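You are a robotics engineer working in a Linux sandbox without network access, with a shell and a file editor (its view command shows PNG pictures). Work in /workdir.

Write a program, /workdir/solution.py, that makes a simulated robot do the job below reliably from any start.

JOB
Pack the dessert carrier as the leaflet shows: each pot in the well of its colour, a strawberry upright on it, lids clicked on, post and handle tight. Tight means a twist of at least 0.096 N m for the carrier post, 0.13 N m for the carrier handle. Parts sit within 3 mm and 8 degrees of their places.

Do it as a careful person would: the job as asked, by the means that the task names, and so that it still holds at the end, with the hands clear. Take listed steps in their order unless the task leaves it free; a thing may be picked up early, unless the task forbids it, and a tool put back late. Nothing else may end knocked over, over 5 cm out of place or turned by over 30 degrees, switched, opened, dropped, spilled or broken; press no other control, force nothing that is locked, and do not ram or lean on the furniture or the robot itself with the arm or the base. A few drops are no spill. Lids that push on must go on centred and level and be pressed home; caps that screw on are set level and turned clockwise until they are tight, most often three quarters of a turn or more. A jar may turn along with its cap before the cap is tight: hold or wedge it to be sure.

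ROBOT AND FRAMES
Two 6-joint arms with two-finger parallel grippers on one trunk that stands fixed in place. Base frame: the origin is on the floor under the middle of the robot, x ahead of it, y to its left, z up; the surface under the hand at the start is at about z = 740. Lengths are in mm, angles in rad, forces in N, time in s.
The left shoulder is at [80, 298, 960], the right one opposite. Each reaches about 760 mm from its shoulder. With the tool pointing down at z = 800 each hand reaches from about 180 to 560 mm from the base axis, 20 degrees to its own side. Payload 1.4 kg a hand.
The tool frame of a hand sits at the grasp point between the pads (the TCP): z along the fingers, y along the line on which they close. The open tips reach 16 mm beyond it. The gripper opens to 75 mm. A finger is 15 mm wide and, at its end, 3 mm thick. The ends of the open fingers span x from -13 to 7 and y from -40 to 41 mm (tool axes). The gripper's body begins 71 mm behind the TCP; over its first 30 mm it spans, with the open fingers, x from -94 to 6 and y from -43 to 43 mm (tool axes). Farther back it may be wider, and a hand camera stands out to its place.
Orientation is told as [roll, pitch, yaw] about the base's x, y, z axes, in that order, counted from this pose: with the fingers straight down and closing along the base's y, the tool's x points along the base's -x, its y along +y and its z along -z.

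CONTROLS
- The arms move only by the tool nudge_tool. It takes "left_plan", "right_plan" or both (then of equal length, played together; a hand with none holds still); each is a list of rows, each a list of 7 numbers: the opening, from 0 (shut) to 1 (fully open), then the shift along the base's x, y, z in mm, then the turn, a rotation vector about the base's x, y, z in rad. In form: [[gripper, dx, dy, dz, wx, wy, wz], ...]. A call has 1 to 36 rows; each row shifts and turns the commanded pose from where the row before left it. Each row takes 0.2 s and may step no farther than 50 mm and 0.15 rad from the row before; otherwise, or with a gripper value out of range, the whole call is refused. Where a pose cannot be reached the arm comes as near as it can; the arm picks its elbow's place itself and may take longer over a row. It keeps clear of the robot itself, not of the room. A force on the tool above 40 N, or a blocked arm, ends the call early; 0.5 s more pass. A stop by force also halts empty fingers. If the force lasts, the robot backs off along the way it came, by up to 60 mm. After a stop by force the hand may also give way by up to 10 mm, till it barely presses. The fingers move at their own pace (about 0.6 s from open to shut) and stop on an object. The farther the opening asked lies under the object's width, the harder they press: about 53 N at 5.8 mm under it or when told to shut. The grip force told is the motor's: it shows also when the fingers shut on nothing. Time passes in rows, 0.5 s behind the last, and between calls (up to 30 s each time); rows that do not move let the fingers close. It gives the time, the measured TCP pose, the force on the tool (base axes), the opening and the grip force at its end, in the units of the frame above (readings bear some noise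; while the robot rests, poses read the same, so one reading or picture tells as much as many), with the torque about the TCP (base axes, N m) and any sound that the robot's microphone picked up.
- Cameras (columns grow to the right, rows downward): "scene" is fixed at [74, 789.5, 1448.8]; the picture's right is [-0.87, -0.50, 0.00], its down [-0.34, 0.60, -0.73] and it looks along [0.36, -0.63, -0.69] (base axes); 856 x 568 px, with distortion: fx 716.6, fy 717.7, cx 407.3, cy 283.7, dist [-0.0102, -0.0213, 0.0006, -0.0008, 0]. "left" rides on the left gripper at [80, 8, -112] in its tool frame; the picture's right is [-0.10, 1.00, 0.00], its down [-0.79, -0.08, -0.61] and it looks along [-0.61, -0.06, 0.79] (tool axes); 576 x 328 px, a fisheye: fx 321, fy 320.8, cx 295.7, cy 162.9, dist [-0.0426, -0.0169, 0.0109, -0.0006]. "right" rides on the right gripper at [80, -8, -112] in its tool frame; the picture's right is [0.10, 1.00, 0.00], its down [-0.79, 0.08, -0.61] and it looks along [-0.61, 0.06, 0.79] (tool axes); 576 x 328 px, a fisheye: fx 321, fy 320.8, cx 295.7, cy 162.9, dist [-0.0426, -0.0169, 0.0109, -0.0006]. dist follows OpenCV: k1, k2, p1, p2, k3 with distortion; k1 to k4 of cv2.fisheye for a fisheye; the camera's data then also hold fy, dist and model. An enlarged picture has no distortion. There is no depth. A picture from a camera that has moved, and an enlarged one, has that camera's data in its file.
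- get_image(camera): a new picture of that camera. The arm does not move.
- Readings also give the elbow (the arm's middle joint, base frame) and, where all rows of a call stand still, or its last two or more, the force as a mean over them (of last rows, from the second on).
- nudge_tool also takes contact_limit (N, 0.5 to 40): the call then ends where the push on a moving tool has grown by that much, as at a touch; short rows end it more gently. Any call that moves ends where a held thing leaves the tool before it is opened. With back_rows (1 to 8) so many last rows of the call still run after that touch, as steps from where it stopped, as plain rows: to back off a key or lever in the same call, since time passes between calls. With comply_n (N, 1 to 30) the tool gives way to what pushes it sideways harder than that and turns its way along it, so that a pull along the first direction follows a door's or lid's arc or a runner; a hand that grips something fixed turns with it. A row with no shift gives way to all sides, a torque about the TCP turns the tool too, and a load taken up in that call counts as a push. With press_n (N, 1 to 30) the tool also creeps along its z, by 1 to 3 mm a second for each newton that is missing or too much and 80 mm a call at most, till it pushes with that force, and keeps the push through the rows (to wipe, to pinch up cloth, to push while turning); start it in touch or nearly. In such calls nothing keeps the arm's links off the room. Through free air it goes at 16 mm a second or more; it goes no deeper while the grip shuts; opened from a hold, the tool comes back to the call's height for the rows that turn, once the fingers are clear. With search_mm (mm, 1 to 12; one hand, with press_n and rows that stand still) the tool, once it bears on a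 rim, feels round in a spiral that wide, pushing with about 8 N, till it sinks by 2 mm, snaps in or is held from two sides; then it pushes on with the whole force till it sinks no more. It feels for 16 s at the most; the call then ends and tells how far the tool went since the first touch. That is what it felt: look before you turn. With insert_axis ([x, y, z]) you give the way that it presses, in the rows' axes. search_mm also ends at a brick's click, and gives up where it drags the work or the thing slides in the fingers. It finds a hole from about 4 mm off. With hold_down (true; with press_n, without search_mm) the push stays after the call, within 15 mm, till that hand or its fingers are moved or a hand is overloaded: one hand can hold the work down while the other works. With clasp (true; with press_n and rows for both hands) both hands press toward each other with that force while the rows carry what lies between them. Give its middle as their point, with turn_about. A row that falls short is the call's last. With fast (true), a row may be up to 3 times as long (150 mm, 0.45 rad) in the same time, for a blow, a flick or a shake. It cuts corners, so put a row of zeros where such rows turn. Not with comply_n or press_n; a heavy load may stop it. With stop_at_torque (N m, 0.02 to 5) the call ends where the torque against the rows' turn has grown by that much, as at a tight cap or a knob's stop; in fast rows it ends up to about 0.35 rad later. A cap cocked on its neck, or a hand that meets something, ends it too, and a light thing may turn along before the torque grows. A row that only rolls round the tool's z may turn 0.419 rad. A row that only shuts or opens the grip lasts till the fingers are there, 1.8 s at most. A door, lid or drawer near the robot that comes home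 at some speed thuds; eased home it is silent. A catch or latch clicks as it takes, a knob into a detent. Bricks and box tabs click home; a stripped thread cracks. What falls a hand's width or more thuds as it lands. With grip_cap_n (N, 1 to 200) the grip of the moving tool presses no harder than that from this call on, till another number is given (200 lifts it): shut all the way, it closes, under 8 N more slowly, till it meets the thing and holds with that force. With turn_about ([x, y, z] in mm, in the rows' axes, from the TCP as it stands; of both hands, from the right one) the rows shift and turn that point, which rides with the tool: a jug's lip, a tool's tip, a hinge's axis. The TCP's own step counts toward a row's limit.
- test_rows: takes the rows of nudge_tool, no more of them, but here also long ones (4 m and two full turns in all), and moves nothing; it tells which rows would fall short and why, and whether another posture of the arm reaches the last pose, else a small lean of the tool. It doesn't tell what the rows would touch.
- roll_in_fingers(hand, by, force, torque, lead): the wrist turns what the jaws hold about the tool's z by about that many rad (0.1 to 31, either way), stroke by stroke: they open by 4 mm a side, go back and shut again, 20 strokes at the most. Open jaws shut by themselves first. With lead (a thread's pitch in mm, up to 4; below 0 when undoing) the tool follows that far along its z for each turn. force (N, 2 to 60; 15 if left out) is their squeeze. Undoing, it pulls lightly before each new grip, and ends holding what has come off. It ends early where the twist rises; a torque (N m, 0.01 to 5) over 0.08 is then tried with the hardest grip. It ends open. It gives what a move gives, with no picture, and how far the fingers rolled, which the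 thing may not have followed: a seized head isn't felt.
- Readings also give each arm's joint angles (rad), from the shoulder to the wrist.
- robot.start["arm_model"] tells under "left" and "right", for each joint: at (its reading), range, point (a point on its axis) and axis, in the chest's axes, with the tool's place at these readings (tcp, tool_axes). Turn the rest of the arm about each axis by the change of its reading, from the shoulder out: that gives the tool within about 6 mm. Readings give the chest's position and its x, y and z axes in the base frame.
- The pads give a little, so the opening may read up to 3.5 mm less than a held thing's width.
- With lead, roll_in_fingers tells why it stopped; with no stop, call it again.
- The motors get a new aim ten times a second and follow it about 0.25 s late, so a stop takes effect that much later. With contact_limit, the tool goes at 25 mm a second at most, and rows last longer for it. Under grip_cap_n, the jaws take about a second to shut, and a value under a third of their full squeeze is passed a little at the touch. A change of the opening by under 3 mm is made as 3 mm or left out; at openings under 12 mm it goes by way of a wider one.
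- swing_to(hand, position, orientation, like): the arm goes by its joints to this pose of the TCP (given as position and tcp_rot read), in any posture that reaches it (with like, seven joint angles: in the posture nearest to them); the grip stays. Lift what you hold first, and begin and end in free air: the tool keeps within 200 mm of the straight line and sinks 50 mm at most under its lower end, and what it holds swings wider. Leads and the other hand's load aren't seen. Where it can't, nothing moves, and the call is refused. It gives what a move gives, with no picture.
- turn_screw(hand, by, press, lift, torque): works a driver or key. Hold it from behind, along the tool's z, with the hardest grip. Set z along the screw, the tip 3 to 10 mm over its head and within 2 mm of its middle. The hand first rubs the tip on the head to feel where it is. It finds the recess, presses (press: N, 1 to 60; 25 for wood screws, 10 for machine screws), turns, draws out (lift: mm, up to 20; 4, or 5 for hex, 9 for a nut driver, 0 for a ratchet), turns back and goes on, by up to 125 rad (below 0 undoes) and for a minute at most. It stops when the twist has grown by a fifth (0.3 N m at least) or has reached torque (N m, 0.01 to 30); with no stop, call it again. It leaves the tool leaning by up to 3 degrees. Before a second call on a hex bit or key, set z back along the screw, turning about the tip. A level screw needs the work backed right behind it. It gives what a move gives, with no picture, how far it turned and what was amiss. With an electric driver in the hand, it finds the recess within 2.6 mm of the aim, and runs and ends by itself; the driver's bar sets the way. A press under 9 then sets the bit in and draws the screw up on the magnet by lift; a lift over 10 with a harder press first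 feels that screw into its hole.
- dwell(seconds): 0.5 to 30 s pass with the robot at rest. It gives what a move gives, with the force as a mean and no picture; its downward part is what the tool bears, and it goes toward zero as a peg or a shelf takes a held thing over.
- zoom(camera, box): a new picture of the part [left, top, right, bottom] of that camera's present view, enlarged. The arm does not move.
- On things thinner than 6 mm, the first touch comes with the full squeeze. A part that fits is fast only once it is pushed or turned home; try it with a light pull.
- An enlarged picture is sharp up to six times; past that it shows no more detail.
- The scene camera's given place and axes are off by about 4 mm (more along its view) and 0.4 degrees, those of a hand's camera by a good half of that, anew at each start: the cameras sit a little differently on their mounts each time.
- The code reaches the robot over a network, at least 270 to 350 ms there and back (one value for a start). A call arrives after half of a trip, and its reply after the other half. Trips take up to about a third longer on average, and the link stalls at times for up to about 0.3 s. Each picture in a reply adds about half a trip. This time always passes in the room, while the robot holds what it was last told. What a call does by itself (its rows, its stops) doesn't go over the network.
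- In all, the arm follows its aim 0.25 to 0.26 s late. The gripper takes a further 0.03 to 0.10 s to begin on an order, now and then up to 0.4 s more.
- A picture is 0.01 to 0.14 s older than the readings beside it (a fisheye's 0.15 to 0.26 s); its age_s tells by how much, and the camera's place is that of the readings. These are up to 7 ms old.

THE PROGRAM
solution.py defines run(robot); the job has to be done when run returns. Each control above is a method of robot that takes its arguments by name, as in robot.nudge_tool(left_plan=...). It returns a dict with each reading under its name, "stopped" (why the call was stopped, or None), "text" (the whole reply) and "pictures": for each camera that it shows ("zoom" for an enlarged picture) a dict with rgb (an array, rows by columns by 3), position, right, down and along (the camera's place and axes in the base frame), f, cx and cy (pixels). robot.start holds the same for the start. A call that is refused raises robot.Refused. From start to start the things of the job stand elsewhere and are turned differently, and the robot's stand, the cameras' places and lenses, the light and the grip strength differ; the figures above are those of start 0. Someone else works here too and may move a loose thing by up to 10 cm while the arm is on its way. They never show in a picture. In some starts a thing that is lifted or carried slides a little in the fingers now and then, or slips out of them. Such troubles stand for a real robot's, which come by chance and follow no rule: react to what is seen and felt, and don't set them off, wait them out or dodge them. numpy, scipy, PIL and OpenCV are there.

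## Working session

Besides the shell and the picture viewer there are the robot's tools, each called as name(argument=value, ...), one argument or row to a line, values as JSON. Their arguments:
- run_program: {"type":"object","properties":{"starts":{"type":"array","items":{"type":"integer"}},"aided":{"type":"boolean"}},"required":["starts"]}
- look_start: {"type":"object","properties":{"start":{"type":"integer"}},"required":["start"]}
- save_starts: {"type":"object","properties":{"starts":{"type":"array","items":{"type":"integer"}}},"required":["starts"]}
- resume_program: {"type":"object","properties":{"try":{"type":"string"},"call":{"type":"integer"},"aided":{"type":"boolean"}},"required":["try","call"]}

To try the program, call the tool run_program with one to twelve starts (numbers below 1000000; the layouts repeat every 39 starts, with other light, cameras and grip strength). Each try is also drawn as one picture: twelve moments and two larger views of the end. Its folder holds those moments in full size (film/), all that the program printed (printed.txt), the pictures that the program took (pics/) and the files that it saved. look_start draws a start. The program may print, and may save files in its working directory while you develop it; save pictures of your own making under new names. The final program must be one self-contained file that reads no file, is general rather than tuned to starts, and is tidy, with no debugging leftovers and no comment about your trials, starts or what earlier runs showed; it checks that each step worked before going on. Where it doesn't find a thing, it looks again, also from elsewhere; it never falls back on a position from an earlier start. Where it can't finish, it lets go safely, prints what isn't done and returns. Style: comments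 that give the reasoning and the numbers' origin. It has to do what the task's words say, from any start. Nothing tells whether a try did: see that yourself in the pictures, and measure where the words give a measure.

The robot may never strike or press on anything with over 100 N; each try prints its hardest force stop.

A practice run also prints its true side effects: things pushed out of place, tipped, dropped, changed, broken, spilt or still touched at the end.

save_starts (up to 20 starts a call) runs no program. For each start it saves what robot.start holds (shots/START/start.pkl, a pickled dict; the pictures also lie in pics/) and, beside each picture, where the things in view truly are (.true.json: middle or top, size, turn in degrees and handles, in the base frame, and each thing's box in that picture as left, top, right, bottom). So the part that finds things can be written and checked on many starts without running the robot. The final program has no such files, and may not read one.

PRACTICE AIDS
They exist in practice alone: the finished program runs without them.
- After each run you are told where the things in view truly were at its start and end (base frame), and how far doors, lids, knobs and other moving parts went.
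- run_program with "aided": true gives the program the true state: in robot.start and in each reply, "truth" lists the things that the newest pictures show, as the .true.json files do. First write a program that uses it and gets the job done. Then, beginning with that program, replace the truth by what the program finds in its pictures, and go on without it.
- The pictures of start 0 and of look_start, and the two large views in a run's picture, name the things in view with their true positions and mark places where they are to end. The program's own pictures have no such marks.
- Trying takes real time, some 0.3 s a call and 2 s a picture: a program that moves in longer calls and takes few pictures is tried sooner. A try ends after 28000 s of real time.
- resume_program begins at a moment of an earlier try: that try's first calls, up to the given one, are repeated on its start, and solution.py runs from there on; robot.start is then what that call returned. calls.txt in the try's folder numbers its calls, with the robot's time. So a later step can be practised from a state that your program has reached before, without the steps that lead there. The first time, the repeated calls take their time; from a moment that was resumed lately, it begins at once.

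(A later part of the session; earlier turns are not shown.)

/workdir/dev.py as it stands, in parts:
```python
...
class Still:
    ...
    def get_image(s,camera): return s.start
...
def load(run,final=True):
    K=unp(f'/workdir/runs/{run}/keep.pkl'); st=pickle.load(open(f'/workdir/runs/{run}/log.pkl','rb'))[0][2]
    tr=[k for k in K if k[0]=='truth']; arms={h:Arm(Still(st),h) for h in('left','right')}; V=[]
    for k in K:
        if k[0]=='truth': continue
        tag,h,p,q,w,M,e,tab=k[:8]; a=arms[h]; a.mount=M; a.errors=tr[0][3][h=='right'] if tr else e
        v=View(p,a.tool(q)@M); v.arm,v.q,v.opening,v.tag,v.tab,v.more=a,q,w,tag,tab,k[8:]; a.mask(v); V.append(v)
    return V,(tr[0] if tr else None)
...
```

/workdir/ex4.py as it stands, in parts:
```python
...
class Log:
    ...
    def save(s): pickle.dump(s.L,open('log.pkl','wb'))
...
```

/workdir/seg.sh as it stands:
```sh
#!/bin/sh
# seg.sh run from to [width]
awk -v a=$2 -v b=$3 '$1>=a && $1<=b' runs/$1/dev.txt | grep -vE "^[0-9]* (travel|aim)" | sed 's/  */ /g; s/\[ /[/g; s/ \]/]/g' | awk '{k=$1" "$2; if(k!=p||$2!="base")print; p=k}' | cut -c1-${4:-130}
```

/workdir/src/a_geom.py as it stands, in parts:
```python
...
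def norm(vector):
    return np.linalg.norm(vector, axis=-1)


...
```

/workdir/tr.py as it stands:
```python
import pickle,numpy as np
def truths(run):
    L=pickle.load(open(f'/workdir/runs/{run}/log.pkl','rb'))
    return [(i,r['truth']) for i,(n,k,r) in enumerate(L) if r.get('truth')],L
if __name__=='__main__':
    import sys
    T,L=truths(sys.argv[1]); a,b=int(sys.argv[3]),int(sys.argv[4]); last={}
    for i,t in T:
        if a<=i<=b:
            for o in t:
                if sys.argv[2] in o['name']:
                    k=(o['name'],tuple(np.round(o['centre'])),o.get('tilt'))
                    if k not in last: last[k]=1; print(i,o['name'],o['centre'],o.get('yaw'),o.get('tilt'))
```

```bash
cd /workdir && cat src/c_arm.py | sed -n 1,409p | grep -v '^$' | sed -n 150,380p
```

```text
        return True
    def resync(self):
        """After a stop the robot's commanded poses, of both hands, are unknown: give it a known one, where the arm is."""
        reply = self.reply
        self.command, self.way, self.bias = self.q.copy(), np.zeros(6), np.zeros(6)
        frame = self.aimed = self.forward(self.q)
        angles = Rotation.from_matrix(frame[:3, :3] @ DOWN_AXES).as_euler("xyz")
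        try:
            self.read(self.robot.swing_to(hand=self.name, position=frame[:3, 3].tolist(), orientation=angles.tolist(),
                                          like=list(reply[self.name + "_joint angles"])))
        except self.robot.Refused:
            pass
        self.reply = reply
    # -- friction
    def lag_terms(self, q, way):
        load = self.loads(q)
        return np.stack([np.ones(6), load, way, way * abs(load)], -1)
    def lag(self, q, way):
        return (self.lag_terms(q, way) * self.lag_model).sum(1)
    def learn_lag(self, moved):
        """Refit the friction of the joints that have just slid to rest in free air."""
        terms = self.lag_terms(self.q, self.way)
        for k in np.flatnonzero(moved):
            lag = self.command[k] - self.q[k]
            if abs(lag - terms[k] @ self.lag_model[k]) < 0.025:
                self.lags[k] = self.lags[k][-40:] + [np.r_[terms[k] * LAG_SPREAD[k], lag - terms[k] @ LAG_GUESS[k]]]
                data = np.array(self.lags[k]) / 0.003
                change = np.linalg.solve(data[:, :4].T @ data[:, :4] + np.eye(4), data[:, :4].T @ data[:, 4])
                self.lag_model[k] = LAG_GUESS[k] + change * LAG_SPREAD[k]
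    def follow(self, path, free=True, extra=0.0, **options):
        """Go through joint angles, each joint's command leading it by its friction, plus `extra`."""
        commands, reached, slid, bias = [], self.q.copy(), np.zeros(6), self.bias
        for q, more in zip(path, np.broadcast_to(extra, np.shape(path))):
            moves = abs(q - reached) > 5e-4
            way = np.where(moves, np.sign(q - reached), self.way)
            slid = np.where(way == self.way, slid, 0) + abs(q - reached) * moves
            # A joint that goes on the way it came keeps, for a while, the lag that it was seen to have.
            bias = np.where(way == self.way, bias, 0) * np.exp(-abs(q - reached) / 0.3)
            self.way, reached = way, np.where(moves, q, reached)
            # A joint that is to stay is commanded to the middle of its friction, where it sticks best.
            commands.append(reached + self.lag(reached, way * (slid > 0)) + bias * (slid > 0) + more)
        before = self.q
        done = self.send(np.array(commands), **options)
        self.bias = bias * done
        if done:  # each link has been dragged along from where its joint last turned back
            self.q = (reached - self.way * slid).clip(self.motors - PLAY, self.motors + PLAY)
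        if done and free and abs(self.command - self.q - self.lag(self.q, self.way)).max() > 0.09:
            say("ASTRAY", self.name, self.q, (self.command - self.q) * 1e3)  # DEV
            self.resync()
        elif done and free:
            self.learn_lag(slid > 0.012)
            seen = (self.command - self.q - self.lag(self.q, self.way)).clip(-0.02, 0.02)
            # Half of a slid joint's lag beyond the model is chance; that of a stuck joint is all real.
            stuck = abs(self.q - before) < 0.0015
            self.bias = np.where(slid > 0, np.where(stuck, np.where(seen * self.way > 0, seen, bias), (seen + bias) / 2), bias)
        return done
    def glide(self, *legs, speed):
        """Follow lines of joint angles at up to `speed` mm a row, easing in and out of each."""
        steps = [self.q]
        for leg in legs:
            path = np.vstack([steps[-1], leg])
            frames = self.forward(path)
            turn = Rotation.from_matrix(frames[1:, :3, :3] @ frames[:-1, :3, :3].transpose(0, 2, 1)).magnitude()
            rows = np.r_[0, np.cumsum(np.maximum(norm(np.diff(frames[:, :3, 3], axis=0)) / speed, turn / 0.135) + 1e-9)]
            count = np.arange(int(rows[-1]) + 3 if rows[-1] > 0.01 else 1)
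            marks = np.cumsum(np.minimum(np.minimum((count + 1) / 2, (len(count) - count) ** 1.5 / 6), 1))
            steps += list(np.stack([np.interp(marks * rows[-1] / marks[-1], rows, angle) for angle in path.T], 1))
        return self.follow(np.array(steps[1:]))
    # -- moves
    def line(self, start, end):
        """Joint angles along a straight line between two poses of the tool."""
        step = gap(end, start)
        shares = np.linspace(0, 1, int(max(norm(step[:3]) / 8, norm(step[3:]) / 0.05)) + 2)[1:]
        return self.inside(self.solve(np.array([nudged(start, share * step) for share in shares])))
    def sweep(self, start, end):
        """Joint angles from one posture to another, with the hand kept level in between."""
        shares = np.linspace(0, 1, int(abs(end - start).max() / 0.04) + 2)[1:, None]
        path = start + shares * (end - start)
        axes = self.forward(path)[:, :3, :3]
        up = np.einsum("nij,nj->ni", axes, (1 - shares) * self.forward(start)[2, :3] + shares * axes[-1, 2])
        axes = Rotation.from_rotvec(np.cross(up / norm(up)[:, None], UP)).as_matrix() @ axes
        pitch, swing, roll = self.wrist_angles(self.side * path[:, YAW], axes)
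        path[:, PITCH:] = np.c_[pitch - path[:, SHOULDER] - path[:, ELBOW], swing, roll]
        return self.inside(path)
    def above(self, frame, height):
        """The pose raised to a height, and drawn in or pushed out until it is within reach."""
        if height <= frame[2, 3]:
            return frame
        out = (frame[:3, 3] - self.root) * [1, 1, 0]
        shifts = [UP * (height - frame[2, 3]) * rise + out / norm(out) * reach
                  for rise in (1, 0.7, 0.4) for reach in sorted(range(-160, 100, 10), key=abs)]
        frames = np.array([shifted(frame, shift) for shift in shifts] + [frame])
        return frames[np.argmax(np.r_[self.room(self.solve(frames))[:-1] > 0, True])]
    def nearest(self, target, point=(0, 0, 0), tilt=0.02, height=0.3):
        """Joint angles that bring a point of the tool to its place at the target pose, moving few joints.
        The wrist's joints stop more exactly than the great ones, so they do the work as long as the
        tool's attitude stays within `tilt` and the point's height within `height`.
        """
        goal, weight = target @ pose(point), np.array([1, 1, 0.3 / height, 5, 5, 5])
        for joints in ([PITCH, SWING], [PITCH, SWING, ROLL], [SHOULDER, PITCH, SWING], [SHOULDER, PITCH, SWING, ROLL],
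                       [YAW, SHOULDER, PITCH, SWING, ROLL], [SHOULDER, ELBOW, PITCH, SWING, ROLL]):
            q = self.q.copy()
            for _ in range(3):
                miss = gap(goal, self.tool(q) @ pose(point))
                q[joints] += np.linalg.lstsq(self.slopes(q, point)[:, joints] * weight[:, None], miss * weight, rcond=None)[0]
            miss = gap(goal, self.tool(q) @ pose(point))
            if (norm(miss[:2]) < 0.3 and abs(miss[2]) < height and norm(miss[3:5]) < tilt and abs(miss[5]) < 0.04
                    and self.room(q) > -0.03):
                return q
        return self.solve(target)
    def settle(self, target, point=(0, 0, 0), within=0.8, tilt=0.02, height=2.5, tries=4):
        """Correct the pose until the point is within so many mm of its place; gives the remaining miss."""
        for left in range(tries, -1, -1):
            miss = gap(target @ pose(point), self.tool() @ pose(point))
            if left == 0 or (norm(miss[:2]) < within and abs(miss[2]) < height + 0.5 and norm(miss[3:5]) < 1.3 * tilt
                             and abs(miss[5]) < 0.06):
                return miss
            self.glide([self.nearest(target, point, tilt, height)], speed=8)
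    def dipped(self, point, height):
        """The joint angles at which the shoulder alone has brought a point of the tool to a height."""
        q = self.q.copy()
        for _ in range(3):
            q[SHOULDER] += (height - apply(self.tool(q), point)[2]) / self.slopes(q, point)[2, SHOULDER]
        return q
    def aim(self, point, goal, within):
        """Steer with the wrist until the shoulder alone will bring a point of the tool down onto a goal.
        Every joint that slides stops a millimetre or so off, so the last move is left to a single one.
        """
        for left in range(6, -1, -1):
            low = self.dipped(point, goal[2])
            miss, slopes = (goal - apply(self.tool(low), point))[:2], self.slopes(low, point)
            say("aim", miss)  # DEV
            if norm(miss) < within * (1.5 if left < 3 else 1) or not left:
                return
            wrist = slopes[:, [PITCH, SWING]]
            step = np.linalg.solve((wrist - np.outer(slopes[:, SHOULDER], wrist[2] / slopes[2, SHOULDER]))[:2], miss)
            q = self.q.copy()
            q[[PITCH, SWING]] += step * (abs(step) > 0.35 * abs(step).max())
            self.follow([q])
    def dip(self, point, height, force=0.0):
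        """Bring a point of the tool to a height with the shoulder alone, or press with a force short of it."""
        q = self.dipped(point, height)
        path = np.linspace(self.q, q, 4)[1:]
        return self.follow(path, not force, np.outer([0, 0.5, 1], self.push(q, force, point)))
    def sunk(self, point, goal):
        """Joint angles that take a point of the tool down to a goal; the wrist steers, so no great joint turns back."""
        q = self.q.copy()
        for _ in range(3):
            miss, slopes = goal - apply(self.tool(q), point), self.slopes(q, point)
            q += np.linalg.solve(slopes, [0, 0, miss[2], 0, 0, 0]) * [0, 1, 1, 1, 0, 0]
            q[[PITCH, SWING]] += np.linalg.solve(slopes[:2, [PITCH, SWING]], miss[:2])
        return q
    def push(self, q, force, point):
        """What to add to a command so that a point of the tool presses down with a force."""
        return -self.slopes(q, point)[2] / 1000 * force / STIFFNESS
    def grip(self, opening, force=200.0):
        """Move the fingers, pressing with no more than `force`."""
        self.opening = float(np.clip(opening, 0, OPEN))
        self.send([self.command], still=0, grip_cap_n=force)
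        for _ in range(6):
            before = self.width
            if abs(self.width - self.opening) < 2:
                break
            self.send([self.command], still=0)
            if abs(self.width - before) < 0.5 and self.squeeze > 0.3 * min(force, 10):
                break
    def rest(self):
        """Take the friction's lead out of the command, so that nothing pulls on what the hand touches."""
        return self.follow([self.q], free=False, still=0)
    # -- the camera
    def look(self):
        picture = self.robot.get_image(camera=self.name)["pictures"][self.name]
        view = View(picture, self.tool() @ self.mount)
        view.arm, view.q, view.opening = self, self.q.copy(), self.width
        self.mask(view)
        self.table = view.classify(self.table).table
        return view
    def mask(self, view):
        view.hidden[:] = 0
        for body in hand_screens(view.opening):
            outline = view.pixels(apply(inv(self.mount), body.outline(self.mount[:3, 3])[0]))
            cv2.fillPoly(view.hidden, [np.rint(outline).astype(np.int32)], 1)
        view.hidden = cv2.dilate(view.hidden, np.ones((7, 7), np.uint8))
    def calibrate_mount(self, views):
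        """Find where the camera sits on the hand from the outline of the open fingers."""
        screens = hand_screens(OPEN)
        edges, rest = [screens[k] for k in (0, 1, 3, 4)], Body(rounded_box((60, 80, 25), 1, (-50, 0, -67)), None)
        for view in views:
            view.hidden[:] = 0
        fit = Fit(lambda x: [(view, inv(nudged(self.mount, x)), edges, edges + [rest]) for view in views],
                  [2.5] * 3 + [0.003] * 3, (12, 6, 3, 2))
        if fit.support > 0.5:
            self.mount = nudged(self.mount, fit.x)
        for view in views:
            self.mask(view)
def camera_pose(picture):
    return pose(picture["position"],
                Rotation.from_matrix(np.array([picture["right"], picture["down"], picture["along"]]).T).as_matrix())
```

```bash
cd /workdir && python3 - <<'EOF'
from tr import *
import glob
for run in sorted(glob.glob('runs/03[89]_*')):
    T,L=truths(run[5:]); 
    last={}
    H={}
    for i,t in T:
        P=[o for o in t if 'pot' in o['name'] and 783<=o['centre'][2]<=787]
        for b in [o for o in t if 'small' in o['name'] and 820<=o['centre'][2]<=824]:
            for p in P:
                d=np.array(b['centre'])-p['centre']
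                if np.hypot(*d[:2])<8:
                    h=H.setdefault(p['name'][:5],[]); 
                    if not h or h[-1][1]!=tuple(d[:2]): h.append((i,tuple(d[:2])))
    print(run[5:], {k:round(float(np.hypot(*h[-1][1])),1) for k,h in H.items()})
    for k,h in H.items():
        if np.hypot(*h[-1][1])>2.1: print('    ',k,[(i,tuple(map(int,d))) for i,d in h][-12:])
EOF
grep -n "CKPT" runs/039_start281/dev.txt | cut -c1-80 | sed -n 12,22p
```

```text
038_start195 {}
038_start208 {'lemon': 2.0, 'straw': 1.4, 'blueb': 2.2, 'choco': 1.0}
     blueb [(455, (-2, 0)), (464, (-1, -1)), (468, (0, -1)), (585, (2, -1))]
038_start21 {'lemon': 1.0, 'straw': 1.0, 'blueb': 1.4, 'choco': 1.0}
038_start236 {'lemon': 1.0, 'straw': 0.0, 'blueb': 1.0, 'choco': 1.0}
038_start240 {'lemon': 1.4, 'straw': 1.0, 'blueb': 1.4, 'choco': 2.2}
     choco [(426, (2, -1)), (559, (2, -2)), (565, (1, -2))]
038_start243 {'lemon': 1.0, 'straw': 1.4, 'blueb': 1.4, 'choco': 1.0}
038_start250 {'lemon': 1.4, 'straw': 1.4, 'blueb': 0.0, 'choco': 2.2}
     choco [(540, (2, 0)), (541, (-1, -2)), (542, (0, -1)), (543, (2, 0)), (544, (1, 0)), (545, (0, -1)), (547, (1, -1)), (653, (1, 0)), (654, (1, -1)), (657, (1, 0)), (665, (0, -2)), (1008, (1, -2))]
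038_start256 {'lemon': 1.4, 'straw': 1.0, 'blueb': 2.0, 'choco': 1.4}
038_start34 {'lemon': 2.2, 'straw': 1.0, 'blueb': 1.4, 'choco': 0.0}
     lemon [(354, (1, 1)), (357, (1, 0)), (469, (1, 1)), (897, (2, 1))]
038_start5 {'lemon': 2.2, 'straw': 0.0, 'blueb': 1.0, 'choco': 1.4}
     lemon [(394, (-1, 0)), (400, (0, -1)), (402, (1, -1)), (516, (1, -2)), (522, (0, -1)), (524, (1, -1)), (822, (1, -2))]
039_start281 {'lemon': 3.2, 'straw': 1.0, 'blueb': 1.0, 'choco': 2.0}
     lemon [(317, (-2, -1)), (326, (-1, 1)), (335, (0, 1)), (451, (0, 2)), (455, (0, 1)), (461, (1, 1)), (463, (3, 1))]
039_start283 {'lemon': 1.0, 'straw': 1.0, 'blueb': 1.0, 'choco': 0.0}
039_start288 {'lemon': 2.2, 'straw': 1.4, 'blueb': 1.0, 'choco': 0.0}
     lemon [(332, (0, 1)), (335, (0, 0)), (336, (-1, 0)), (572, (-1, 1)), (578, (-1, 0)), (579, (-1, 1)), (592, (0, 1)), (600, (0, 0)), (601, (-2, 1))]
039_start292 {'lemon': 1.4, 'straw': 1.0, 'blueb': 1.4}
039_start293 {'lemon': 1.0, 'straw': 1.0, 'blueb': 2.0, 'choco': 1.4}
039_start294 {'lemon': 1.4, 'straw': 0.0, 'blueb': 0.0, 'choco': 0.0}
039_start296 {'lemon': 2.2, 'straw': 0.0, 'blueb': 1.0, 'choco': 0.0}
     lemon [(318, (-1, 0)), (323, (0, -1)), (461, (0, 0)), (470, (1, -1)), (471, (0, -1)), (472, (2, -1))]
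039_start297 {'lemon': 0.0, 'straw': 2.0, 'blueb': 1.4, 'choco': 1.4}
039_start300 {}
039_start302 {'lemon': 1.0, 'straw': 0.0, 'blueb': 1.4, 'choco': 2.0}
264:340 CKPT put a strawberry on the yellow pot None
307:384 CKPT put a strawberry on the pink pot None
324:403 CKPT put a strawberry on the purple pot None
345:432 CKPT put a strawberry on the brown pot None
374:465 CKPT click a lid onto the yellow pot None
395:490 CKPT click a lid onto the pink pot None
417:516 CKPT click a lid onto the purple pot None
438:541 CKPT click a lid onto the brown pot None
513:608 CKPT put the keeper disc on None
571:679 CKPT put the handle on 1434.5
722:944 CKPT tighten the handle 2090.3
```

```bash
cd /workdir && cat > t_g3.py <<'EOF'
from tr import *
import sys
def show(run,a,b,name):
    T,L=truths(run); T=dict(T)
    print(run)
    for i in range(a,b):
        t=T.get(i,[]); P=[o for o in t if name in o['name'] and 'pot' in o['name']]
        n,k,r=L[i]; h=[x[:-5] for x in k if x.endswith('_plan')]
        s=f'{i} {n[:5]} '+(f"{h[0][0]} rows{len(k[h[0]+'_plan'])} g{k[h[0]+'_plan'][0][0]:.2f} w{r[h[0]+'_width']} f{r[h[0]+'_force']}" if h else '')
        if P:
            p=np.array(P[0]['centre']); s+=f" pot {p} {P[0].get('tilt')}"
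            for o in t:
                if ('small' in o['name'] or 'lid' in o['name']) and np.hypot(*(o['centre']-p)[:2])<12: s+=f" {o['name'][:5]} {np.array(o['centre'])} t{o.get('tilt')} y{o.get('yaw')}"
        print(s)
show('039_start281',449,467,'lemon'); show('039_start296',466,474,'lemon')
EOF
python3 t_g3.py; ./seg.sh 039_start281 445 466 150
```

```text
039_start281
449 nudge r rows3 g0.00 w48.6 f[-1.0, -0.7, -0.4] pot [ 364. -100.  785.] 0 small [364. -99. 822.] t0 y19.0 dome  [ 365. -100.  842.] t0 y-34.0
450 nudge r rows5 g0.00 w50.0 f[-1.2, -0.6, 1.8] pot [ 364. -100.  785.] 0 small [364. -99. 822.] t0 y19.0 dome  [ 362. -103.  831.] t8 y-35.0
451 nudge r rows5 g0.00 w50.0 f[0.0, 0.1, -0.3] pot [ 365. -100.  785.] 0 small [365. -98. 822.] t0 y21.0 dome  [ 365. -101.  840.] t9 y-35.0
452 get_i  pot [ 365. -100.  785.] 0 small [365. -98. 822.] t0 y21.0 dome  [ 365. -101.  840.] t9 y-35.0
453 nudge r rows3 g0.00 w50.0 f[0.0, -0.1, -0.1] pot [ 365. -100.  785.] 0 small [365. -98. 822.] t0 y21.0 dome  [ 368. -100.  841.] t10 y-35.0
454 nudge r rows3 g0.00 w50.0 f[0.4, 0.2, -0.1] pot [ 365. -100.  785.] 0 small [365. -98. 822.] t0 y21.0 dome  [ 367. -101.  841.] t9 y-35.0
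455 nudge r rows5 g0.00 w50.0 f[-0.1, 0.1, 2.8] pot [ 364. -101.  785.] 0 small [ 364. -100.  822.] t0 y22.0 dome  [ 364. -102.  828.] t1 y-35.0
456 nudge r rows5 g0.00 w50.0 f[0.3, 0.2, 4.7] pot [ 364. -101.  785.] 0 small [ 364. -100.  822.] t0 y22.0 dome  [ 364. -102.  827.] t1 y-36.0
457 nudge r rows1 g0.00 w49.3 f[-0.7, -0.3, 5.3] pot [ 364. -101.  785.] 0 small [ 364. -100.  822.] t0 y22.0 dome  [ 364. -101.  827.] t1 y-36.0
458 nudge r rows1 g0.00 w49.3 f[-0.4, 0.0, 5.7] pot [ 364. -101.  785.] 0 small [ 364. -100.  822.] t0 y22.0 dome  [ 364. -101.  827.] t1 y-36.0
459 nudge r rows4 g0.00 w49.3 f[-1.1, 0.3, 6.8] pot [ 364. -101.  785.] 0 small [ 364. -100.  822.] t0 y22.0 dome  [ 364. -101.  827.] t1 y-36.0
460 nudge r rows4 g0.00 w49.3 f[-0.1, -1.2, 10.6] pot [ 364. -101.  785.] 0 small [ 364. -100.  822.] t0 y22.0 dome  [ 364. -101.  827.] t1 y-36.0
461 nudge r rows4 g0.00 w49.3 f[-1.8, -1.3, 12.7] pot [ 364. -101.  785.] 0 small [ 365. -100.  822.] t0 y22.0 dome  [ 364. -102.  826.] t0 y-36.0
462 nudge r rows1 g0.00 w49.3 f[-1.6, -0.9, 3.5] pot [ 364. -101.  785.] 0 small [ 365. -100.  822.] t0 y21.0 dome  [ 364. -102.  826.] t0 y-36.0
463 nudge r rows1 g0.82 w61.4 f[-0.2, -0.6, -0.8] pot [ 364. -101.  785.] 0 small [ 367. -100.  822.] t0 y21.0 dome  [ 364. -101.  826.] t0 y-36.0
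464 nudge r rows8 g0.82 w61.4 f[-0.4, -0.3, -0.9] pot [ 364. -101.  785.] 0 small [ 367. -100.  822.] t0 y21.0 dome  [ 364. -101.  826.] t0 y-36.0
465 get_i  pot [ 364. -101.  785.] 0 small [ 367. -100.  822.] t0 y21.0 dome  [ 364. -101.  826.] t0 y-36.0
466 nudge r rows17 g0.93 w70.4 f[0.1, -0.2, 1.3] pot [ 364. -101.  785.] 0 small [ 367. -100.  822.] t0 y21.0 dome  [ 364. -101.  826.] t0 y-36.0
039_start296
466 nudge l rows1 g0.00 w50.4 f[-0.4, 0.0, 5.9] pot [356. 126. 785.] 0 small [356. 126. 822.] t0 y178.0 dome  [355. 130. 830.] t9 y153.0
467 nudge l rows1 g0.00 w50.4 f[0.1, 0.2, 6.9] pot [356. 126. 785.] 0 small [356. 126. 822.] t0 y178.0 dome  [356. 130. 830.] t9 y153.0
468 nudge l rows4 g0.00 w50.4 f[-1.0, -0.7, 6.9] pot [356. 126. 785.] 0 small [356. 126. 822.] t0 y178.0 dome  [356. 130. 830.] t9 y154.0
469 nudge l rows4 g0.00 w50.4 f[-0.8, -0.6, 11.0] pot [356. 126. 785.] 0 small [356. 126. 822.] t0 y178.0 dome  [356. 130. 829.] t8 y154.0
470 nudge l rows4 g0.00 w50.1 f[-1.9, 0.0, 12.7] pot [355. 127. 785.] 0 small [356. 126. 822.] t0 y178.0 dome  [356. 127. 826.] t0 y154.0
471 nudge l rows1 g0.00 w50.1 f[-0.2, -0.5, 2.6] pot [356. 127. 785.] 0 small [356. 126. 822.] t0 y178.0 dome  [356. 127. 826.] t0 y154.0
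472 nudge l rows1 g0.83 w62.1 f[0.6, 0.0, 0.6] pot [356. 127. 785.] 0 small [358. 126. 822.] t0 y180.0 dome  [356. 127. 826.] t0 y155.0
473 nudge l rows8 g0.83 w62.1 f[0.0, 0.2, -2.2] pot [356. 127. 785.] 0 small [358. 126. 822.] t0 y180.0 dome  [356. 127. 826.] t0 y155.0
450 dip [0. 0.] [-1.75 -1.56 5.22 -0.9 1.52 -0.09] [-1.03 -0.3 3.09]
452 held lid 0.81 67 [-1.66 -0.06 -0.27 0.04 -8.58 -0.01] 1
455 dip [1.73 1.] [0.38 -0.16 2.29 6.67 -2.13 -0.22] [-0.65 0.09 2.57]
456 lower [0.72 0.24 1.95 6.76 -2.17 -0.21] [-0.32 -0.41 4.62]
459 press 6 [0.76 0.29 1.41 6.76 -2.16 -0.21] [-0.94 -0.61 7.25] 49.3 False
460 press 9 [0.94 0.41 1.46 6.78 -2.2 -0.21] [-0.36 -0.09 9.95] 49.3 False
461 SOUND snap
461 press 12 [1.37 0.34 0.63 6.67 -2.17 -0.22] [-1.42 -0.48 13.51] 49.3 True
465 base 0.74 204 [0.04 -0.29 0.5 -0.1 -0.2 -0.27] [0.29 0.47 0.53 0.31 0.21 0.22]
465 CHECK lid 0.89 85 [0.39 -1.3 0.68 0.01 -0.01 -0.]
465 CKPT click a lid onto the yellow pot None
465 plan lid [403.62 -320.21 740.28] 0.0 1 0.26 0
```

```bash
cd /workdir && cat > t_g4.py <<'EOF'
from tr import *
import sys,glob,collections
S=collections.defaultdict(list)
for run in sorted(sum([glob.glob(f'runs/{p}_*') for p in sys.argv[1:]],[])):
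    run=run[5:]; T,L=truths(run); T=dict(T)
    ck=[(int(l.split()[0]),l) for l in open(f'runs/{run}/dev.txt') if ' CKPT ' in l]
    snaps=[int(l.split()[0]) for l in open(f'runs/{run}/dev.txt') if 'SOUND snap' in l]
    last={}
    for i in sorted(T):
        t=T[i]; n,k,r=L[i]
        step=next((l for j,l in ck if j>=i),'').split('CKPT')[-1].split()[:3]
        for p in [o for o in t if 'pot' in o['name'] and 783<=o['centre'][2]<=787]:
            for b in [o for o in t if 'small' in o['name'] and 821<=o['centre'][2]<=823]:
                d=(np.array(b['centre'])-p['centre'])[:2]
                if np.hypot(*d)<8:
                    if p['name'] in last and step and 'strawberry' not in step:
                        rel=[i-s for s in snaps if 0<=i-s<=4]
                        key=' '.join(step[:3])+(f' snap+{rel[0]}' if rel else '')
                        m=np.hypot(*(d-last[p['name']][0])); mb=np.hypot(*(np.array(b['centre'])-last[p['name']][1])[:2])
                        if m>0: S[key].append((round(m,1),round(mb,1)))
                    last[p['name']]=(d,np.array(b['centre']))
    S['n']+= [(0,0)]*len(snaps)
for k,v in sorted(S.items()):
    v=np.array(v); print(k.ljust(28),len(v),'>=2:',(v[:,0]>=2).sum(),'berry itself >=2:',((v[:,1]>=2)&(v[:,0]>=2)).sum(), 'max',v[:,0].max())
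EOF
python3 t_g4.py 031 038 039
```

```text
click a lid                  166 >=2: 4 berry itself >=2: 4 max 2.2
click a lid snap+0           35 >=2: 2 berry itself >=2: 2 max 3.0
click a lid snap+1           28 >=2: 0 berry itself >=2: 0 max 1.4
click a lid snap+2           31 >=2: 8 berry itself >=2: 8 max 3.0
click a lid snap+3           3 >=2: 0 berry itself >=2: 0 max 1.0
n                            99 >=2: 0 berry itself >=2: 0 max 0
put the handle               8 >=2: 0 berry itself >=2: 0 max 1.4
put the keeper               2 >=2: 0 berry itself >=2: 0 max 1.0
tighten the handle           76 >=2: 0 berry itself >=2: 0 max 1.4
```

```bash
cd /workdir && sed -n 459,465p runs/039_start281/calls.txt | cut -c1-220; python3 - <<'EOF'
import pickle
L=pickle.load(open('runs/039_start281/log.pkl','rb'))
for i in (457,461,462,463): print(i,L[i][1] if i!=461 else '', {k:v for k,v in L[i][2].items() if k in('right_position','right_tcp_rot','right_gripper_force','right_torque')})
EOF
cat > rel.py <<'EOF'
def show(r, tag):
    T = r.get("truth") or []
    print(tag, r["right_width"], r["right_gripper_force"], r["right_force"], r["right_position"],
          [(o["name"][:5], o["centre"], o.get("tilt")) for o in T if abs(o["centre"][0] - 364) < 9 and abs(o["centre"][1] + 100) < 9])
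def run(robot):
    show(robot.start, "start")
    for g, cap in STEPS:
        show(robot.nudge_tool(right_plan=[[g, 0, 0, 0, 0, 0, 0]], grip_cap_n=cap), (g, cap))
EOF
(cat rel.py; echo "STEPS=[(0.82,200),(0.82,200)]") > solution.py; python3 -m py_compile solution.py
```

```text
459 1000.5 s nudge_tool
460 1002.2 s nudge_tool
461 1003.8 s nudge_tool
462 1004.8 s nudge_tool
463 1006.0 s nudge_tool
464 1008.5 s nudge_tool
465 1008.8 s get_image
457 {'right_plan': [[0.0, -0.0, 0.0, -0.0, -0.0, 0.0, 0.0]], 'grip_cap_n': 25} {'right_position': [365.3, -102.4, 834.9], 'right_tcp_rot': [0.058, -0.213, 1.152], 'right_torque': [-0.05, -0.08, 0.02], 'right_gripper_force': 22.8}
461  {'right_position': [365.5, -102.9, 833.3], 'right_tcp_rot': [0.057, -0.208, 1.152], 'right_torque': [-0.05, -0.26, -0.03], 'right_gripper_force': 23.7}
462 {'right_plan': [[0.0, 21.8, 13.5, 31.8, 0.0621, -0.0997, -0.0015]]} {'right_position': [365.8, -102.3, 834.6], 'right_tcp_rot': [0.056, -0.213, 1.154], 'right_torque': [-0.1, -0.07, 0.03], 'right_gripper_force': 22.6}
463 {'right_plan': [[0.8173333333333332, 0.0, -0.0, 0.0, 0.0, -0.0, -0.0]], 'grip_cap_n': 200.0} {'right_position': [366.3, -102.7, 834.9], 'right_tcp_rot': [0.056, -0.213, 1.15], 'right_torque': [0.0, -0.01, 0.0], 'right_gripper_force': 0.0}
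```

resume_program(
  try="039_start281",
  call=462,
  aided=true,
)

```text
start 281: the program ran to its end; ended at 1007 s after 2 calls; force stops 0; side effects: none; picture: runs/040_start281/film.png
truly, at the start (base frame, mm): carrier base middle [375.0, -35.0, 754.0], turned -55.0 degrees; strawberry fluff pot middle [319.0, 392.0, 770.0], turned 106.0 degrees; small strawberry middle [405.0, 167.0, 755.0], turned 113.0 degrees; lemon fluff pot middle [532.0, 290.0, 770.0], turned -57.0 degrees; small strawberry middle [331.0, 208.0, 761.0], turned -43.0 degrees; chocolate fluff pot middle [530.0, 202.0, 770.0], turned 109.0 degrees; small strawberry middle [406.0, 347.0, 755.0], turned 98.0 degrees; blueberry fluff pot middle [566.0, 83.0, 770.0], turned -14.0 degrees; small strawberry middle [240.0, 144.0, 755.0], turned 15.0 degrees; cool pack middle [466.0, 431.0, 774.0], turned -56.0 degrees; keeper disc middle [560.0, -286.0, 749.0], turned -91.0 degrees; dome lid middle [241.0, -230.0, 759.0], turned 107.0 degrees; dome lid middle [282.0, -340.0, 759.0], turned -97.0 degrees; dome lid middle [380.0, -216.0, 759.0], turned -90.0 degrees; dome lid middle [405.0, -320.0, 759.0], turned 50.0 degrees; carrier post middle [358.0, -481.0, 808.0], turned -71.0 degrees
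truly, at the end (base frame, mm): carrier base middle [375.0, -35.0, 754.0], turned -55.0 degrees; strawberry fluff pot middle [309.0, -24.0, 785.0], turned 51.0 degrees; small strawberry middle [441.0, -47.0, 822.0], turned 50.0 degrees; lemon fluff pot middle [364.0, -101.0, 785.0], turned -109.0 degrees; small strawberry middle [386.0, 30.0, 822.0], turned -52.0 degrees; chocolate fluff pot middle [440.0, -45.0, 785.0], turned 75.0 degrees; small strawberry middle [310.0, -24.0, 822.0], turned 4.0 degrees; blueberry fluff pot middle [386.0, 31.0, 785.0], turned -79.0 degrees; small strawberry middle [366.0, -100.0, 822.0], turned 21.0 degrees; cool pack middle [374.0, -35.0, 789.0], turned -120.0 degrees; keeper disc middle [560.0, -286.0, 749.0], turned -91.0 degrees; dome lid middle [241.0, -230.0, 759.0], turned 107.0 degrees; dome lid middle [282.0, -340.0, 759.0], turned -97.0 degrees; dome lid middle [364.0, -101.0, 826.0], turned -36.0 degrees; dome lid middle [405.0, -320.0, 759.0], turned 50.0 degrees; carrier post middle [375.0, -35.0, 816.0], turned 85.0 degrees
start 49.3 22.3 [-0.8, -0.4, 2.0] [365.9, -102.3, 834.6] [('lemon', [364.0, -101.0, 785.0], 0), ('small', [365.0, -100.0, 822.0], 0), ('dome ', [364.0, -102.0, 826.0], 0)]
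(0.82, 200) 61.4 0.1 [-0.7, -0.3, 0.5] [366.4, -102.7, 834.9] [('lemon', [364.0, -101.0, 785.0], 0), ('small', [366.0, -100.0, 822.0], 0), ('dome ', [364.0, -101.0, 826.0], 0)]
(0.82, 200) 61.4 0.1 [0.2, -0.4, 0.2] [366.6, -102.6, 835.0] [('lemon', [364.0, -101.0, 785.0], 0), ('small', [366.0, -100.0, 822.0], 0), ('dome ', [364.0, -101.0, 826.0], 0)]
```

```bash
cd /workdir && (cat rel.py; echo "STEPS=[(0,8),(0,2),(0.82,2),(0.82,2)]") > solution.py; python3 -m py_compile solution.py
```

```text
(no output)
```

resume_program(
  try="039_start281",
  call=462,
  aided=true,
)

```text
start 281: the program ran to its end; ended at 1010 s after 4 calls; force stops 0; side effects: none; picture: runs/041_start281/film.png
truly, at the start (base frame, mm): carrier base middle [375.0, -35.0, 754.0], turned -55.0 degrees; strawberry fluff pot middle [319.0, 392.0, 770.0], turned 106.0 degrees; small strawberry middle [405.0, 167.0, 755.0], turned 113.0 degrees; lemon fluff pot middle [532.0, 290.0, 770.0], turned -57.0 degrees; small strawberry middle [331.0, 208.0, 761.0], turned -43.0 degrees; chocolate fluff pot middle [530.0, 202.0, 770.0], turned 109.0 degrees; small strawberry middle [406.0, 347.0, 755.0], turned 98.0 degrees; blueberry fluff pot middle [566.0, 83.0, 770.0], turned -14.0 degrees; small strawberry middle [240.0, 144.0, 755.0], turned 15.0 degrees; cool pack middle [466.0, 431.0, 774.0], turned -56.0 degrees; keeper disc middle [560.0, -286.0, 749.0], turned -91.0 degrees; dome lid middle [241.0, -230.0, 759.0], turned 107.0 degrees; dome lid middle [282.0, -340.0, 759.0], turned -97.0 degrees; dome lid middle [380.0, -216.0, 759.0], turned -90.0 degrees; dome lid middle [405.0, -320.0, 759.0], turned 50.0 degrees; carrier post middle [358.0, -481.0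, 808.0], turned -71.0 degrees
truly, at the end (base frame, mm): carrier base middle [375.0, -35.0, 754.0], turned -55.0 degrees; strawberry fluff pot middle [309.0, -24.0, 785.0], turned 51.0 degrees; small strawberry middle [441.0, -47.0, 822.0], turned 50.0 degrees; lemon fluff pot middle [364.0, -101.0, 785.0], turned -109.0 degrees; small strawberry middle [386.0, 30.0, 822.0], turned -52.0 degrees; chocolate fluff pot middle [440.0, -45.0, 785.0], turned 75.0 degrees; small strawberry middle [310.0, -24.0, 822.0], turned 4.0 degrees; blueberry fluff pot middle [386.0, 31.0, 785.0], turned -79.0 degrees; small strawberry middle [366.0, -100.0, 822.0], turned 22.0 degrees; cool pack middle [374.0, -35.0, 789.0], turned -120.0 degrees; keeper disc middle [560.0, -286.0, 749.0], turned -91.0 degrees; dome lid middle [241.0, -230.0, 759.0], turned 107.0 degrees; dome lid middle [282.0, -340.0, 759.0], turned -97.0 degrees; dome lid middle [364.0, -101.0, 826.0], turned -36.0 degrees; dome lid middle [405.0, -320.0, 759.0], turned 50.0 degrees; carrier post middle [375.0, -35.0, 816.0], turned 85.0 degrees
start 49.3 22.3 [-0.8, -0.4, 2.0] [365.9, -102.3, 834.6] [('lemon', [364.0, -101.0, 785.0], 0), ('small', [365.0, -100.0, 822.0], 0), ('dome ', [364.0, -102.0, 826.0], 0)]
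(0, 8) 49.7 11.9 [-0.3, -0.1, -0.2] [366.5, -102.9, 834.6] [('lemon', [364.0, -101.0, 785.0], 0), ('small', [365.0, -100.0, 822.0], 0), ('dome ', [364.0, -102.0, 826.0], 0)]
(0, 2) 50.0 5.5 [0.1, -0.4, -0.1] [366.6, -102.9, 834.6] [('lemon', [364.0, -101.0, 785.0], 0), ('small', [365.0, -100.0, 822.0], 0), ('dome ', [364.0, -101.0, 826.0], 0)]
(0.82, 2) 61.0 0.1 [-0.3, 0.6, 0.1] [366.1, -102.0, 834.8] [('lemon', [364.0, -101.0, 785.0], 0), ('small', [366.0, -100.0, 822.0], 0), ('dome ', [364.0, -101.0, 826.0], 0)]
(0.82, 2) 61.0 0.0 [0.0, 0.7, -0.4] [366.1, -102.0, 834.8] [('lemon', [364.0, -101.0, 785.0], 0), ('small', [366.0, -100.0, 822.0], 0), ('dome ', [364.0, -101.0, 826.0], 0)]
```

```bash
cd /workdir && cat > t_g5.py <<'EOF'
from tr import *
import sys,glob,collections
from scipy.spatial.transform import Rotation as R
np.set_printoptions(linewidth=200,suppress=True,precision=1,sign=' ',floatmode='fixed')
A=[]
for run in sorted(sum([glob.glob(f'runs/{p}_*') for p in sys.argv[1:]],[])):
    run=run[5:]; T,L=truths(run); T=dict(T)
    for s in [int(l.split()[0]) for l in open(f'runs/{run}/dev.txt') if 'SOUND snap' in l]:
        if s+3>=len(L) or 'grip_cap_n' not in L[s+2][1]: continue
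        h=[x[:-5] for x in L[s+2][1] if x.endswith('_plan')][0]; r=L[s+1][2]; tcp=np.array(r[h+'_position'])
        ax=R.from_euler('xyz',r[h+'_tcp_rot']).as_matrix()@np.diag([-1,1,-1]); y=ax[:2,1]/np.linalg.norm(ax[:2,1]); M=np.array([[y[1],-y[0]],y])
        def at(i,n):
            B=[o for o in T.get(i,[]) if n in o['name'] and np.hypot(*(o['centre']-tcp)[:2])<20]
            return np.array(B[0]['centre'][:2]) if B else np.full(2,np.nan)
        b=[at(i,'small') for i in (s-1,s,s+1,s+2)]; p=[at(i,'pot') for i in (s-1,s,s+1,s+2)]
        row=np.r_[M@(b[1]-b[0]),M@(b[2]-b[1]),M@(b[3]-b[2]),M@(p[3]-p[2]),M@(np.array(L[s+2][2][h+'_position'])-tcp)[:2],M@np.array(r[h+'_force'][:2])]
        A.append(row)
        if np.hypot(*row[4:6])>1.5 or np.hypot(*row[:2])>1.5: print(run,s,h[0],'snap',row[:2],'rest',row[2:4],'open',row[4:6],'pot',row[6:8],'hand',row[8:10],'F',row[10:],r[h+'_gripper_force'],r[h+'_width'],at(s+2,'small'))
A=np.array(A); print(len(A),np.nanmean(A,0),'\n',np.nanstd(A,0))
ok=~np.isnan(A).any(1); print(np.corrcoef(A[ok].T)[4:6])
EOF
python3 t_g5.py 031 038 039
```

```text
031_start1 489 r snap [ 0.8  0.6] rest [ 0.0  0.0] open [-0.3  3.6] pot [ 0.2  1.4] hand [ 0.1 -0.0] F [-0.2  0.4] 21.5 49.0 [ 315.0   42.0]
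031_start207 759 r snap [ 0.0  0.0] rest [ 0.0  0.0] open [-0.1  5.1] pot [ 0.5  2.2] hand [ 0.0 -0.9] F [-0.9 -0.9] 24.7 49.0 [ 358.0   50.0]
031_start208 623 l snap [ 0.0  0.0] rest [ 0.0  0.0] open [-0.3  3.0] pot [ 0.9  1.1] hand [ 0.3 -0.4] F [ 0.2 -1.0] 22.0 49.6 [ 454.0  110.0]
031_start34 987 r snap [-0.3 -1.0] rest [ 0.0  0.0] open [ 0.1 -3.2] pot [-0.3 -1.0] hand [ 0.1  0.2] F [-0.2  0.9] 22.2 49.0 [453.0 -41.0]
038_start208 583 l snap [ 0.0  0.0] rest [ 0.0  0.0] open [ 0.7  3.1] pot [ 0.9  1.1] hand [ 0.4 -0.1] F [-0.0  1.0] 21.0 50.0 [ 453.0  108.0]
038_start240 478 r snap [-2.7  1.4] rest [ 0.0  0.0] open [ 0.0  0.0] pot [ 0.0  0.0] hand [-0.3  0.5] F [ 0.5  1.2] 24.3 50.8 [ 325.0   63.0]
038_start243 631 r snap [ 0.0  0.0] rest [ 0.0  0.0] open [ 0.6 -3.1] pot [ 0.7 -2.1] hand [ 0.4  0.1] F [-0.5 -0.4] 23.1 50.6 [457.0 -83.0]
038_start250 663 r snap [ 0.0  0.0] rest [ 0.0  0.0] open [-0.1 -3.0] pot [ 1.0 -1.0] hand [ 0.0  0.1] F [ 2.2  1.5] 22.7 50.2 [ 510.0    9.0]
038_start5 612 r snap [ 0.0  0.0] rest [ 0.0  0.0] open [-0.1  2.2] pot [-0.1  2.2] hand [-0.3 -0.1] F [ 0.8  0.6] 25.1 50.5 [428.0  -8.0]
039_start281 461 r snap [ 0.4 -0.9] rest [ 0.0  0.0] open [ 0.8 -1.8] pot [ 0.0  0.0] hand [-0.2 -0.6] F [-1.5  1.1] 22.6 49.3 [ 367.0 -100.0]
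039_start288 601 r snap [-2.2  0.3] rest [ 0.0  0.0] open [ 0.0  0.0] pot [ 0.0  0.0] hand [ 0.8  1.0] F [ 0.0 -0.3] 23.2 50.0 [473.0 -31.0]
039_start294 555 l snap [ 0.0  0.0] rest [ 0.0  0.0] open [-0.3  2.0] pot [ 0.8  1.1] hand [ 0.2 -0.2] F [-0.3 -0.6] 25.4 50.5 [ 461.0   93.0]
039_start296 470 l snap [ 0.0  0.0] rest [ 0.0  0.0] open [-0.0  2.0] pot [ 0.0  0.0] hand [ 0.1 -0.1] F [ 0.5 -0.2] 22.2 50.1 [ 358.0  126.0]
99 [-0.0  0.0  0.1  0.0 -0.0  0.1  0.0  0.0  0.1 -0.0 -0.2  0.0] 
 [ 0.5  0.5  0.3  0.4  0.3  1.1  0.3  0.5  0.6  0.3  0.9  0.9]
[[-0.1 -0.2 -0.3  0.1  1.0 -0.1  0.2 -0.1  0.0  0.0  0.0  0.1]
 [-0.0 -0.0 -0.1 -0.2 -0.1  1.0  0.3  0.8 -0.0 -0.2 -0.0 -0.1]]
```

```bash
cd /workdir && python3 - <<'EOF'
import pickle
L=pickle.load(open('runs/031_start207/log.pkl','rb'))
print(L[760][1],L[761][1])
EOF
sed -i 's/- 364) < 9/- 358) < 14/; s/+ 100) < 9/- 48) < 14/' rel.py; (cat rel.py; echo "STEPS=[(0,8),(0,2),(0.81,2),(0.81,2)]") > solution.py; python3 -m py_compile solution.py
```

```text
{'right_plan': [[0.0, 8.8, 9.7, 23.3, 0.0489, -0.0428, 0.0001], [0.0, 8.8, 9.7, 23.3, 0.049, -0.0427, 0.0001]]} {'right_plan': [[0.8133333333333334, -0.0, -0.0, -0.0, -0.0, -0.0, 0.0]], 'grip_cap_n': 200.0}
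```

resume_program(
  try="031_start207",
  call=760,
  aided=true,
)

```text
start 207: the program ran to its end; ended at 1683 s after 4 calls; force stops 0; side effects: none; picture: runs/042_start207/film.png
truly, at the start (base frame, mm): carrier base middle [524.0, 50.0, 754.0], turned -90.0 degrees; strawberry fluff pot middle [557.0, 399.0, 770.0], turned 21.0 degrees; small strawberry middle [548.0, 313.0, 755.0], turned -127.0 degrees; lemon fluff pot middle [484.0, 534.0, 770.0], turned 90.0 degrees; small strawberry middle [382.0, 325.0, 761.0], turned -175.0 degrees; chocolate fluff pot middle [693.0, 203.0, 770.0], turned -179.0 degrees; small strawberry middle [728.0, 282.0, 755.0], turned -24.0 degrees; blueberry fluff pot middle [597.0, 212.0, 770.0], turned -150.0 degrees; small strawberry middle [346.0, 145.0, 755.0], turned 52.0 degrees; cool pack middle [628.0, 492.0, 774.0], turned -52.0 degrees; keeper disc middle [592.0, -167.0, 749.0], turned 107.0 degrees; dome lid middle [476.0, -452.0, 759.0], turned 85.0 degrees; dome lid middle [433.0, -104.0, 759.0], turned 86.0 degrees; dome lid middle [371.0, -13.0, 759.0], turned 6.0 degrees; dome lid middle [418.0, -204.0, 759.0], turned -8.0 degrees; carrier post middle [394.0, -320.0, 808.0], turned -90.0 degrees
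truly, at the end (base frame, mm): carrier base middle [402.0, -1.0, 754.0], turned -90.0 degrees; strawberry fluff pot middle [356.0, 47.0, 785.0], turned -36.0 degrees; small strawberry middle [356.0, -47.0, 822.0], turned -108.0 degrees; lemon fluff pot middle [354.0, -48.0, 785.0], turned 99.0 degrees; small strawberry middle [357.0, 46.0, 822.0], turned 139.0 degrees; chocolate fluff pot middle [449.0, -48.0, 785.0], turned -175.0 degrees; small strawberry middle [448.0, -48.0, 822.0], turned -42.0 degrees; blueberry fluff pot middle [450.0, 46.0, 785.0], turned 99.0 degrees; small strawberry middle [450.0, 45.0, 822.0], turned -54.0 degrees; cool pack middle [402.0, -1.0, 789.0], turned -124.0 degrees; keeper disc middle [592.0, -167.0, 749.0], turned 107.0 degrees; dome lid middle [354.0, -48.0, 826.0], turned 145.0 degrees; dome lid middle [353.0, -151.0, 759.0], turned 86.0 degrees; dome lid middle [356.0, 47.0, 826.0], turned -56.0 degrees; dome lid middle [418.0, -204.0, 759.0], turned -8.0 degrees; carrier post middle [402.0, -1.0, 816.0], turned 40.0 degrees
start 49.0 24.6 [0.3, -0.8, 1.1] [353.0, 49.0, 838.4] [('straw', [355.0, 46.0, 785.0], 0), ('small', [357.0, 45.0, 822.0], 0), ('dome ', [355.0, 46.0, 826.0], 0)]
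(0, 8) 49.4 8.1 [-1.7, -0.9, -0.9] [353.3, 48.7, 838.4] [('straw', [355.0, 46.0, 785.0], 0), ('small', [357.0, 45.0, 822.0], 0), ('dome ', [355.0, 46.0, 826.0], 0)]
(0, 2) 49.5 5.5 [-0.9, -0.4, -1.1] [353.0, 49.1, 838.5] [('straw', [355.0, 46.0, 785.0], 0), ('small', [357.0, 45.0, 822.0], 0), ('dome ', [355.0, 46.0, 826.0], 0)]
(0.81, 2) 60.5 0.2 [0.2, -1.9, 0.7] [352.9, 48.3, 838.6] [('straw', [356.0, 48.0, 786.0], 1), ('small', [357.0, 47.0, 823.0], 1), ('dome ', [356.0, 49.0, 827.0], 1)]
(0.81, 2) 60.5 0.0 [0.1, -1.5, 0.2] [352.9, 48.3, 838.7] [('straw', [356.0, 47.0, 785.0], 0), ('small', [357.0, 46.0, 822.0], 0), ('dome ', [356.0, 47.0, 826.0], 0)]
```

```bash
cd /workdir && cat > solution.py <<'EOF'
def show(r, tag):
    T = r.get("truth") or []
    print(tag, r["right_width"], r["right_gripper_force"], r["right_force"], r["right_position"], r["right_tcp_rot"],
          [(o["name"][:5], o["centre"], o.get("tilt")) for o in T if abs(o["centre"][0] - 358) < 14 and abs(o["centre"][1] - 48) < 14])
def run(robot):
    from PIL import Image
    show(robot.start, "start")
    Image.fromarray(robot.get_image(camera="right")["pictures"]["right"]["rgb"]).save("a.png")
    for k, w in enumerate((53.5, 57, 61, 65)):
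        show(robot.nudge_tool(right_plan=[[w / 75, 0, 0, 0, 0, 0, 0]], grip_cap_n=200), w)
        Image.fromarray(robot.get_image(camera="right")["pictures"]["right"]["rgb"]).save(f"b{k}.png")
EOF
python3 -m py_compile solution.py
```

```text
(no output)
```

resume_program(
  try="031_start207",
  call=760,
  aided=true,
)

```text
start 207: the program ran to its end; ended at 1685 s after 9 calls; force stops 0; side effects: none; picture: runs/043_start207/film.png
truly, at the start (base frame, mm): carrier base middle [524.0, 50.0, 754.0], turned -90.0 degrees; strawberry fluff pot middle [557.0, 399.0, 770.0], turned 21.0 degrees; small strawberry middle [548.0, 313.0, 755.0], turned -127.0 degrees; lemon fluff pot middle [484.0, 534.0, 770.0], turned 90.0 degrees; small strawberry middle [382.0, 325.0, 761.0], turned -175.0 degrees; chocolate fluff pot middle [693.0, 203.0, 770.0], turned -179.0 degrees; small strawberry middle [728.0, 282.0, 755.0], turned -24.0 degrees; blueberry fluff pot middle [597.0, 212.0, 770.0], turned -150.0 degrees; small strawberry middle [346.0, 145.0, 755.0], turned 52.0 degrees; cool pack middle [628.0, 492.0, 774.0], turned -52.0 degrees; keeper disc middle [592.0, -167.0, 749.0], turned 107.0 degrees; dome lid middle [476.0, -452.0, 759.0], turned 85.0 degrees; dome lid middle [433.0, -104.0, 759.0], turned 86.0 degrees; dome lid middle [371.0, -13.0, 759.0], turned 6.0 degrees; dome lid middle [418.0, -204.0, 759.0], turned -8.0 degrees; carrier post middle [394.0, -320.0, 808.0], turned -90.0 degrees
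truly, at the end (base frame, mm): carrier base middle [402.0, -1.0, 754.0], turned -90.0 degrees; strawberry fluff pot middle [356.0, 46.0, 785.0], turned -36.0 degrees; small strawberry middle [356.0, -47.0, 822.0], turned -108.0 degrees; lemon fluff pot middle [354.0, -48.0, 785.0], turned 99.0 degrees; small strawberry middle [358.0, 47.0, 822.0], turned 139.0 degrees; chocolate fluff pot middle [449.0, -48.0, 785.0], turned -175.0 degrees; small strawberry middle [448.0, -48.0, 822.0], turned -42.0 degrees; blueberry fluff pot middle [450.0, 46.0, 785.0], turned 99.0 degrees; small strawberry middle [450.0, 45.0, 822.0], turned -54.0 degrees; cool pack middle [402.0, -1.0, 789.0], turned -124.0 degrees; keeper disc middle [592.0, -167.0, 749.0], turned 107.0 degrees; dome lid middle [354.0, -48.0, 826.0], turned 145.0 degrees; dome lid middle [353.0, -151.0, 759.0], turned 86.0 degrees; dome lid middle [356.0, 46.0, 826.0], turned -55.0 degrees; dome lid middle [418.0, -204.0, 759.0], turned -8.0 degrees; carrier post middle [402.0, -1.0, 816.0], turned 40.0 degrees
start 49.0 24.6 [0.3, -0.8, 1.1] [353.0, 49.0, 838.4] [0.025, -0.194, -0.225] [('straw', [355.0, 46.0, 785.0], 0), ('small', [357.0, 45.0, 822.0], 0), ('dome ', [355.0, 46.0, 826.0], 0)]
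53.5 53.0 0.1 [-0.7, -0.5, -0.4] [353.2, 49.0, 838.7] [0.025, -0.194, -0.227] [('straw', [356.0, 46.0, 785.0], 0), ('small', [358.0, 47.0, 822.0], 0), ('dome ', [356.0, 46.0, 826.0], 0)]
57 57.0 0.0 [-1.5, -0.8, -0.4] [353.4, 49.0, 838.9] [0.026, -0.194, -0.227] [('straw', [356.0, 46.0, 785.0], 0), ('small', [358.0, 47.0, 822.0], 0), ('dome ', [356.0, 46.0, 826.0], 0)]
61 61.0 0.0 [-1.9, -1.6, 0.3] [353.2, 49.0, 839.2] [0.026, -0.194, -0.225] [('straw', [356.0, 46.0, 785.0], 0), ('small', [358.0, 47.0, 822.0], 0), ('dome ', [356.0, 46.0, 826.0], 0)]
65 65.0 0.0 [-0.7, -0.3, 0.0] [353.5, 48.9, 839.3] [0.026, -0.194, -0.227] [('straw', [356.0, 46.0, 785.0], 0), ('small', [358.0, 47.0, 822.0], 0), ('dome ', [356.0, 46.0, 826.0], 0)]
```

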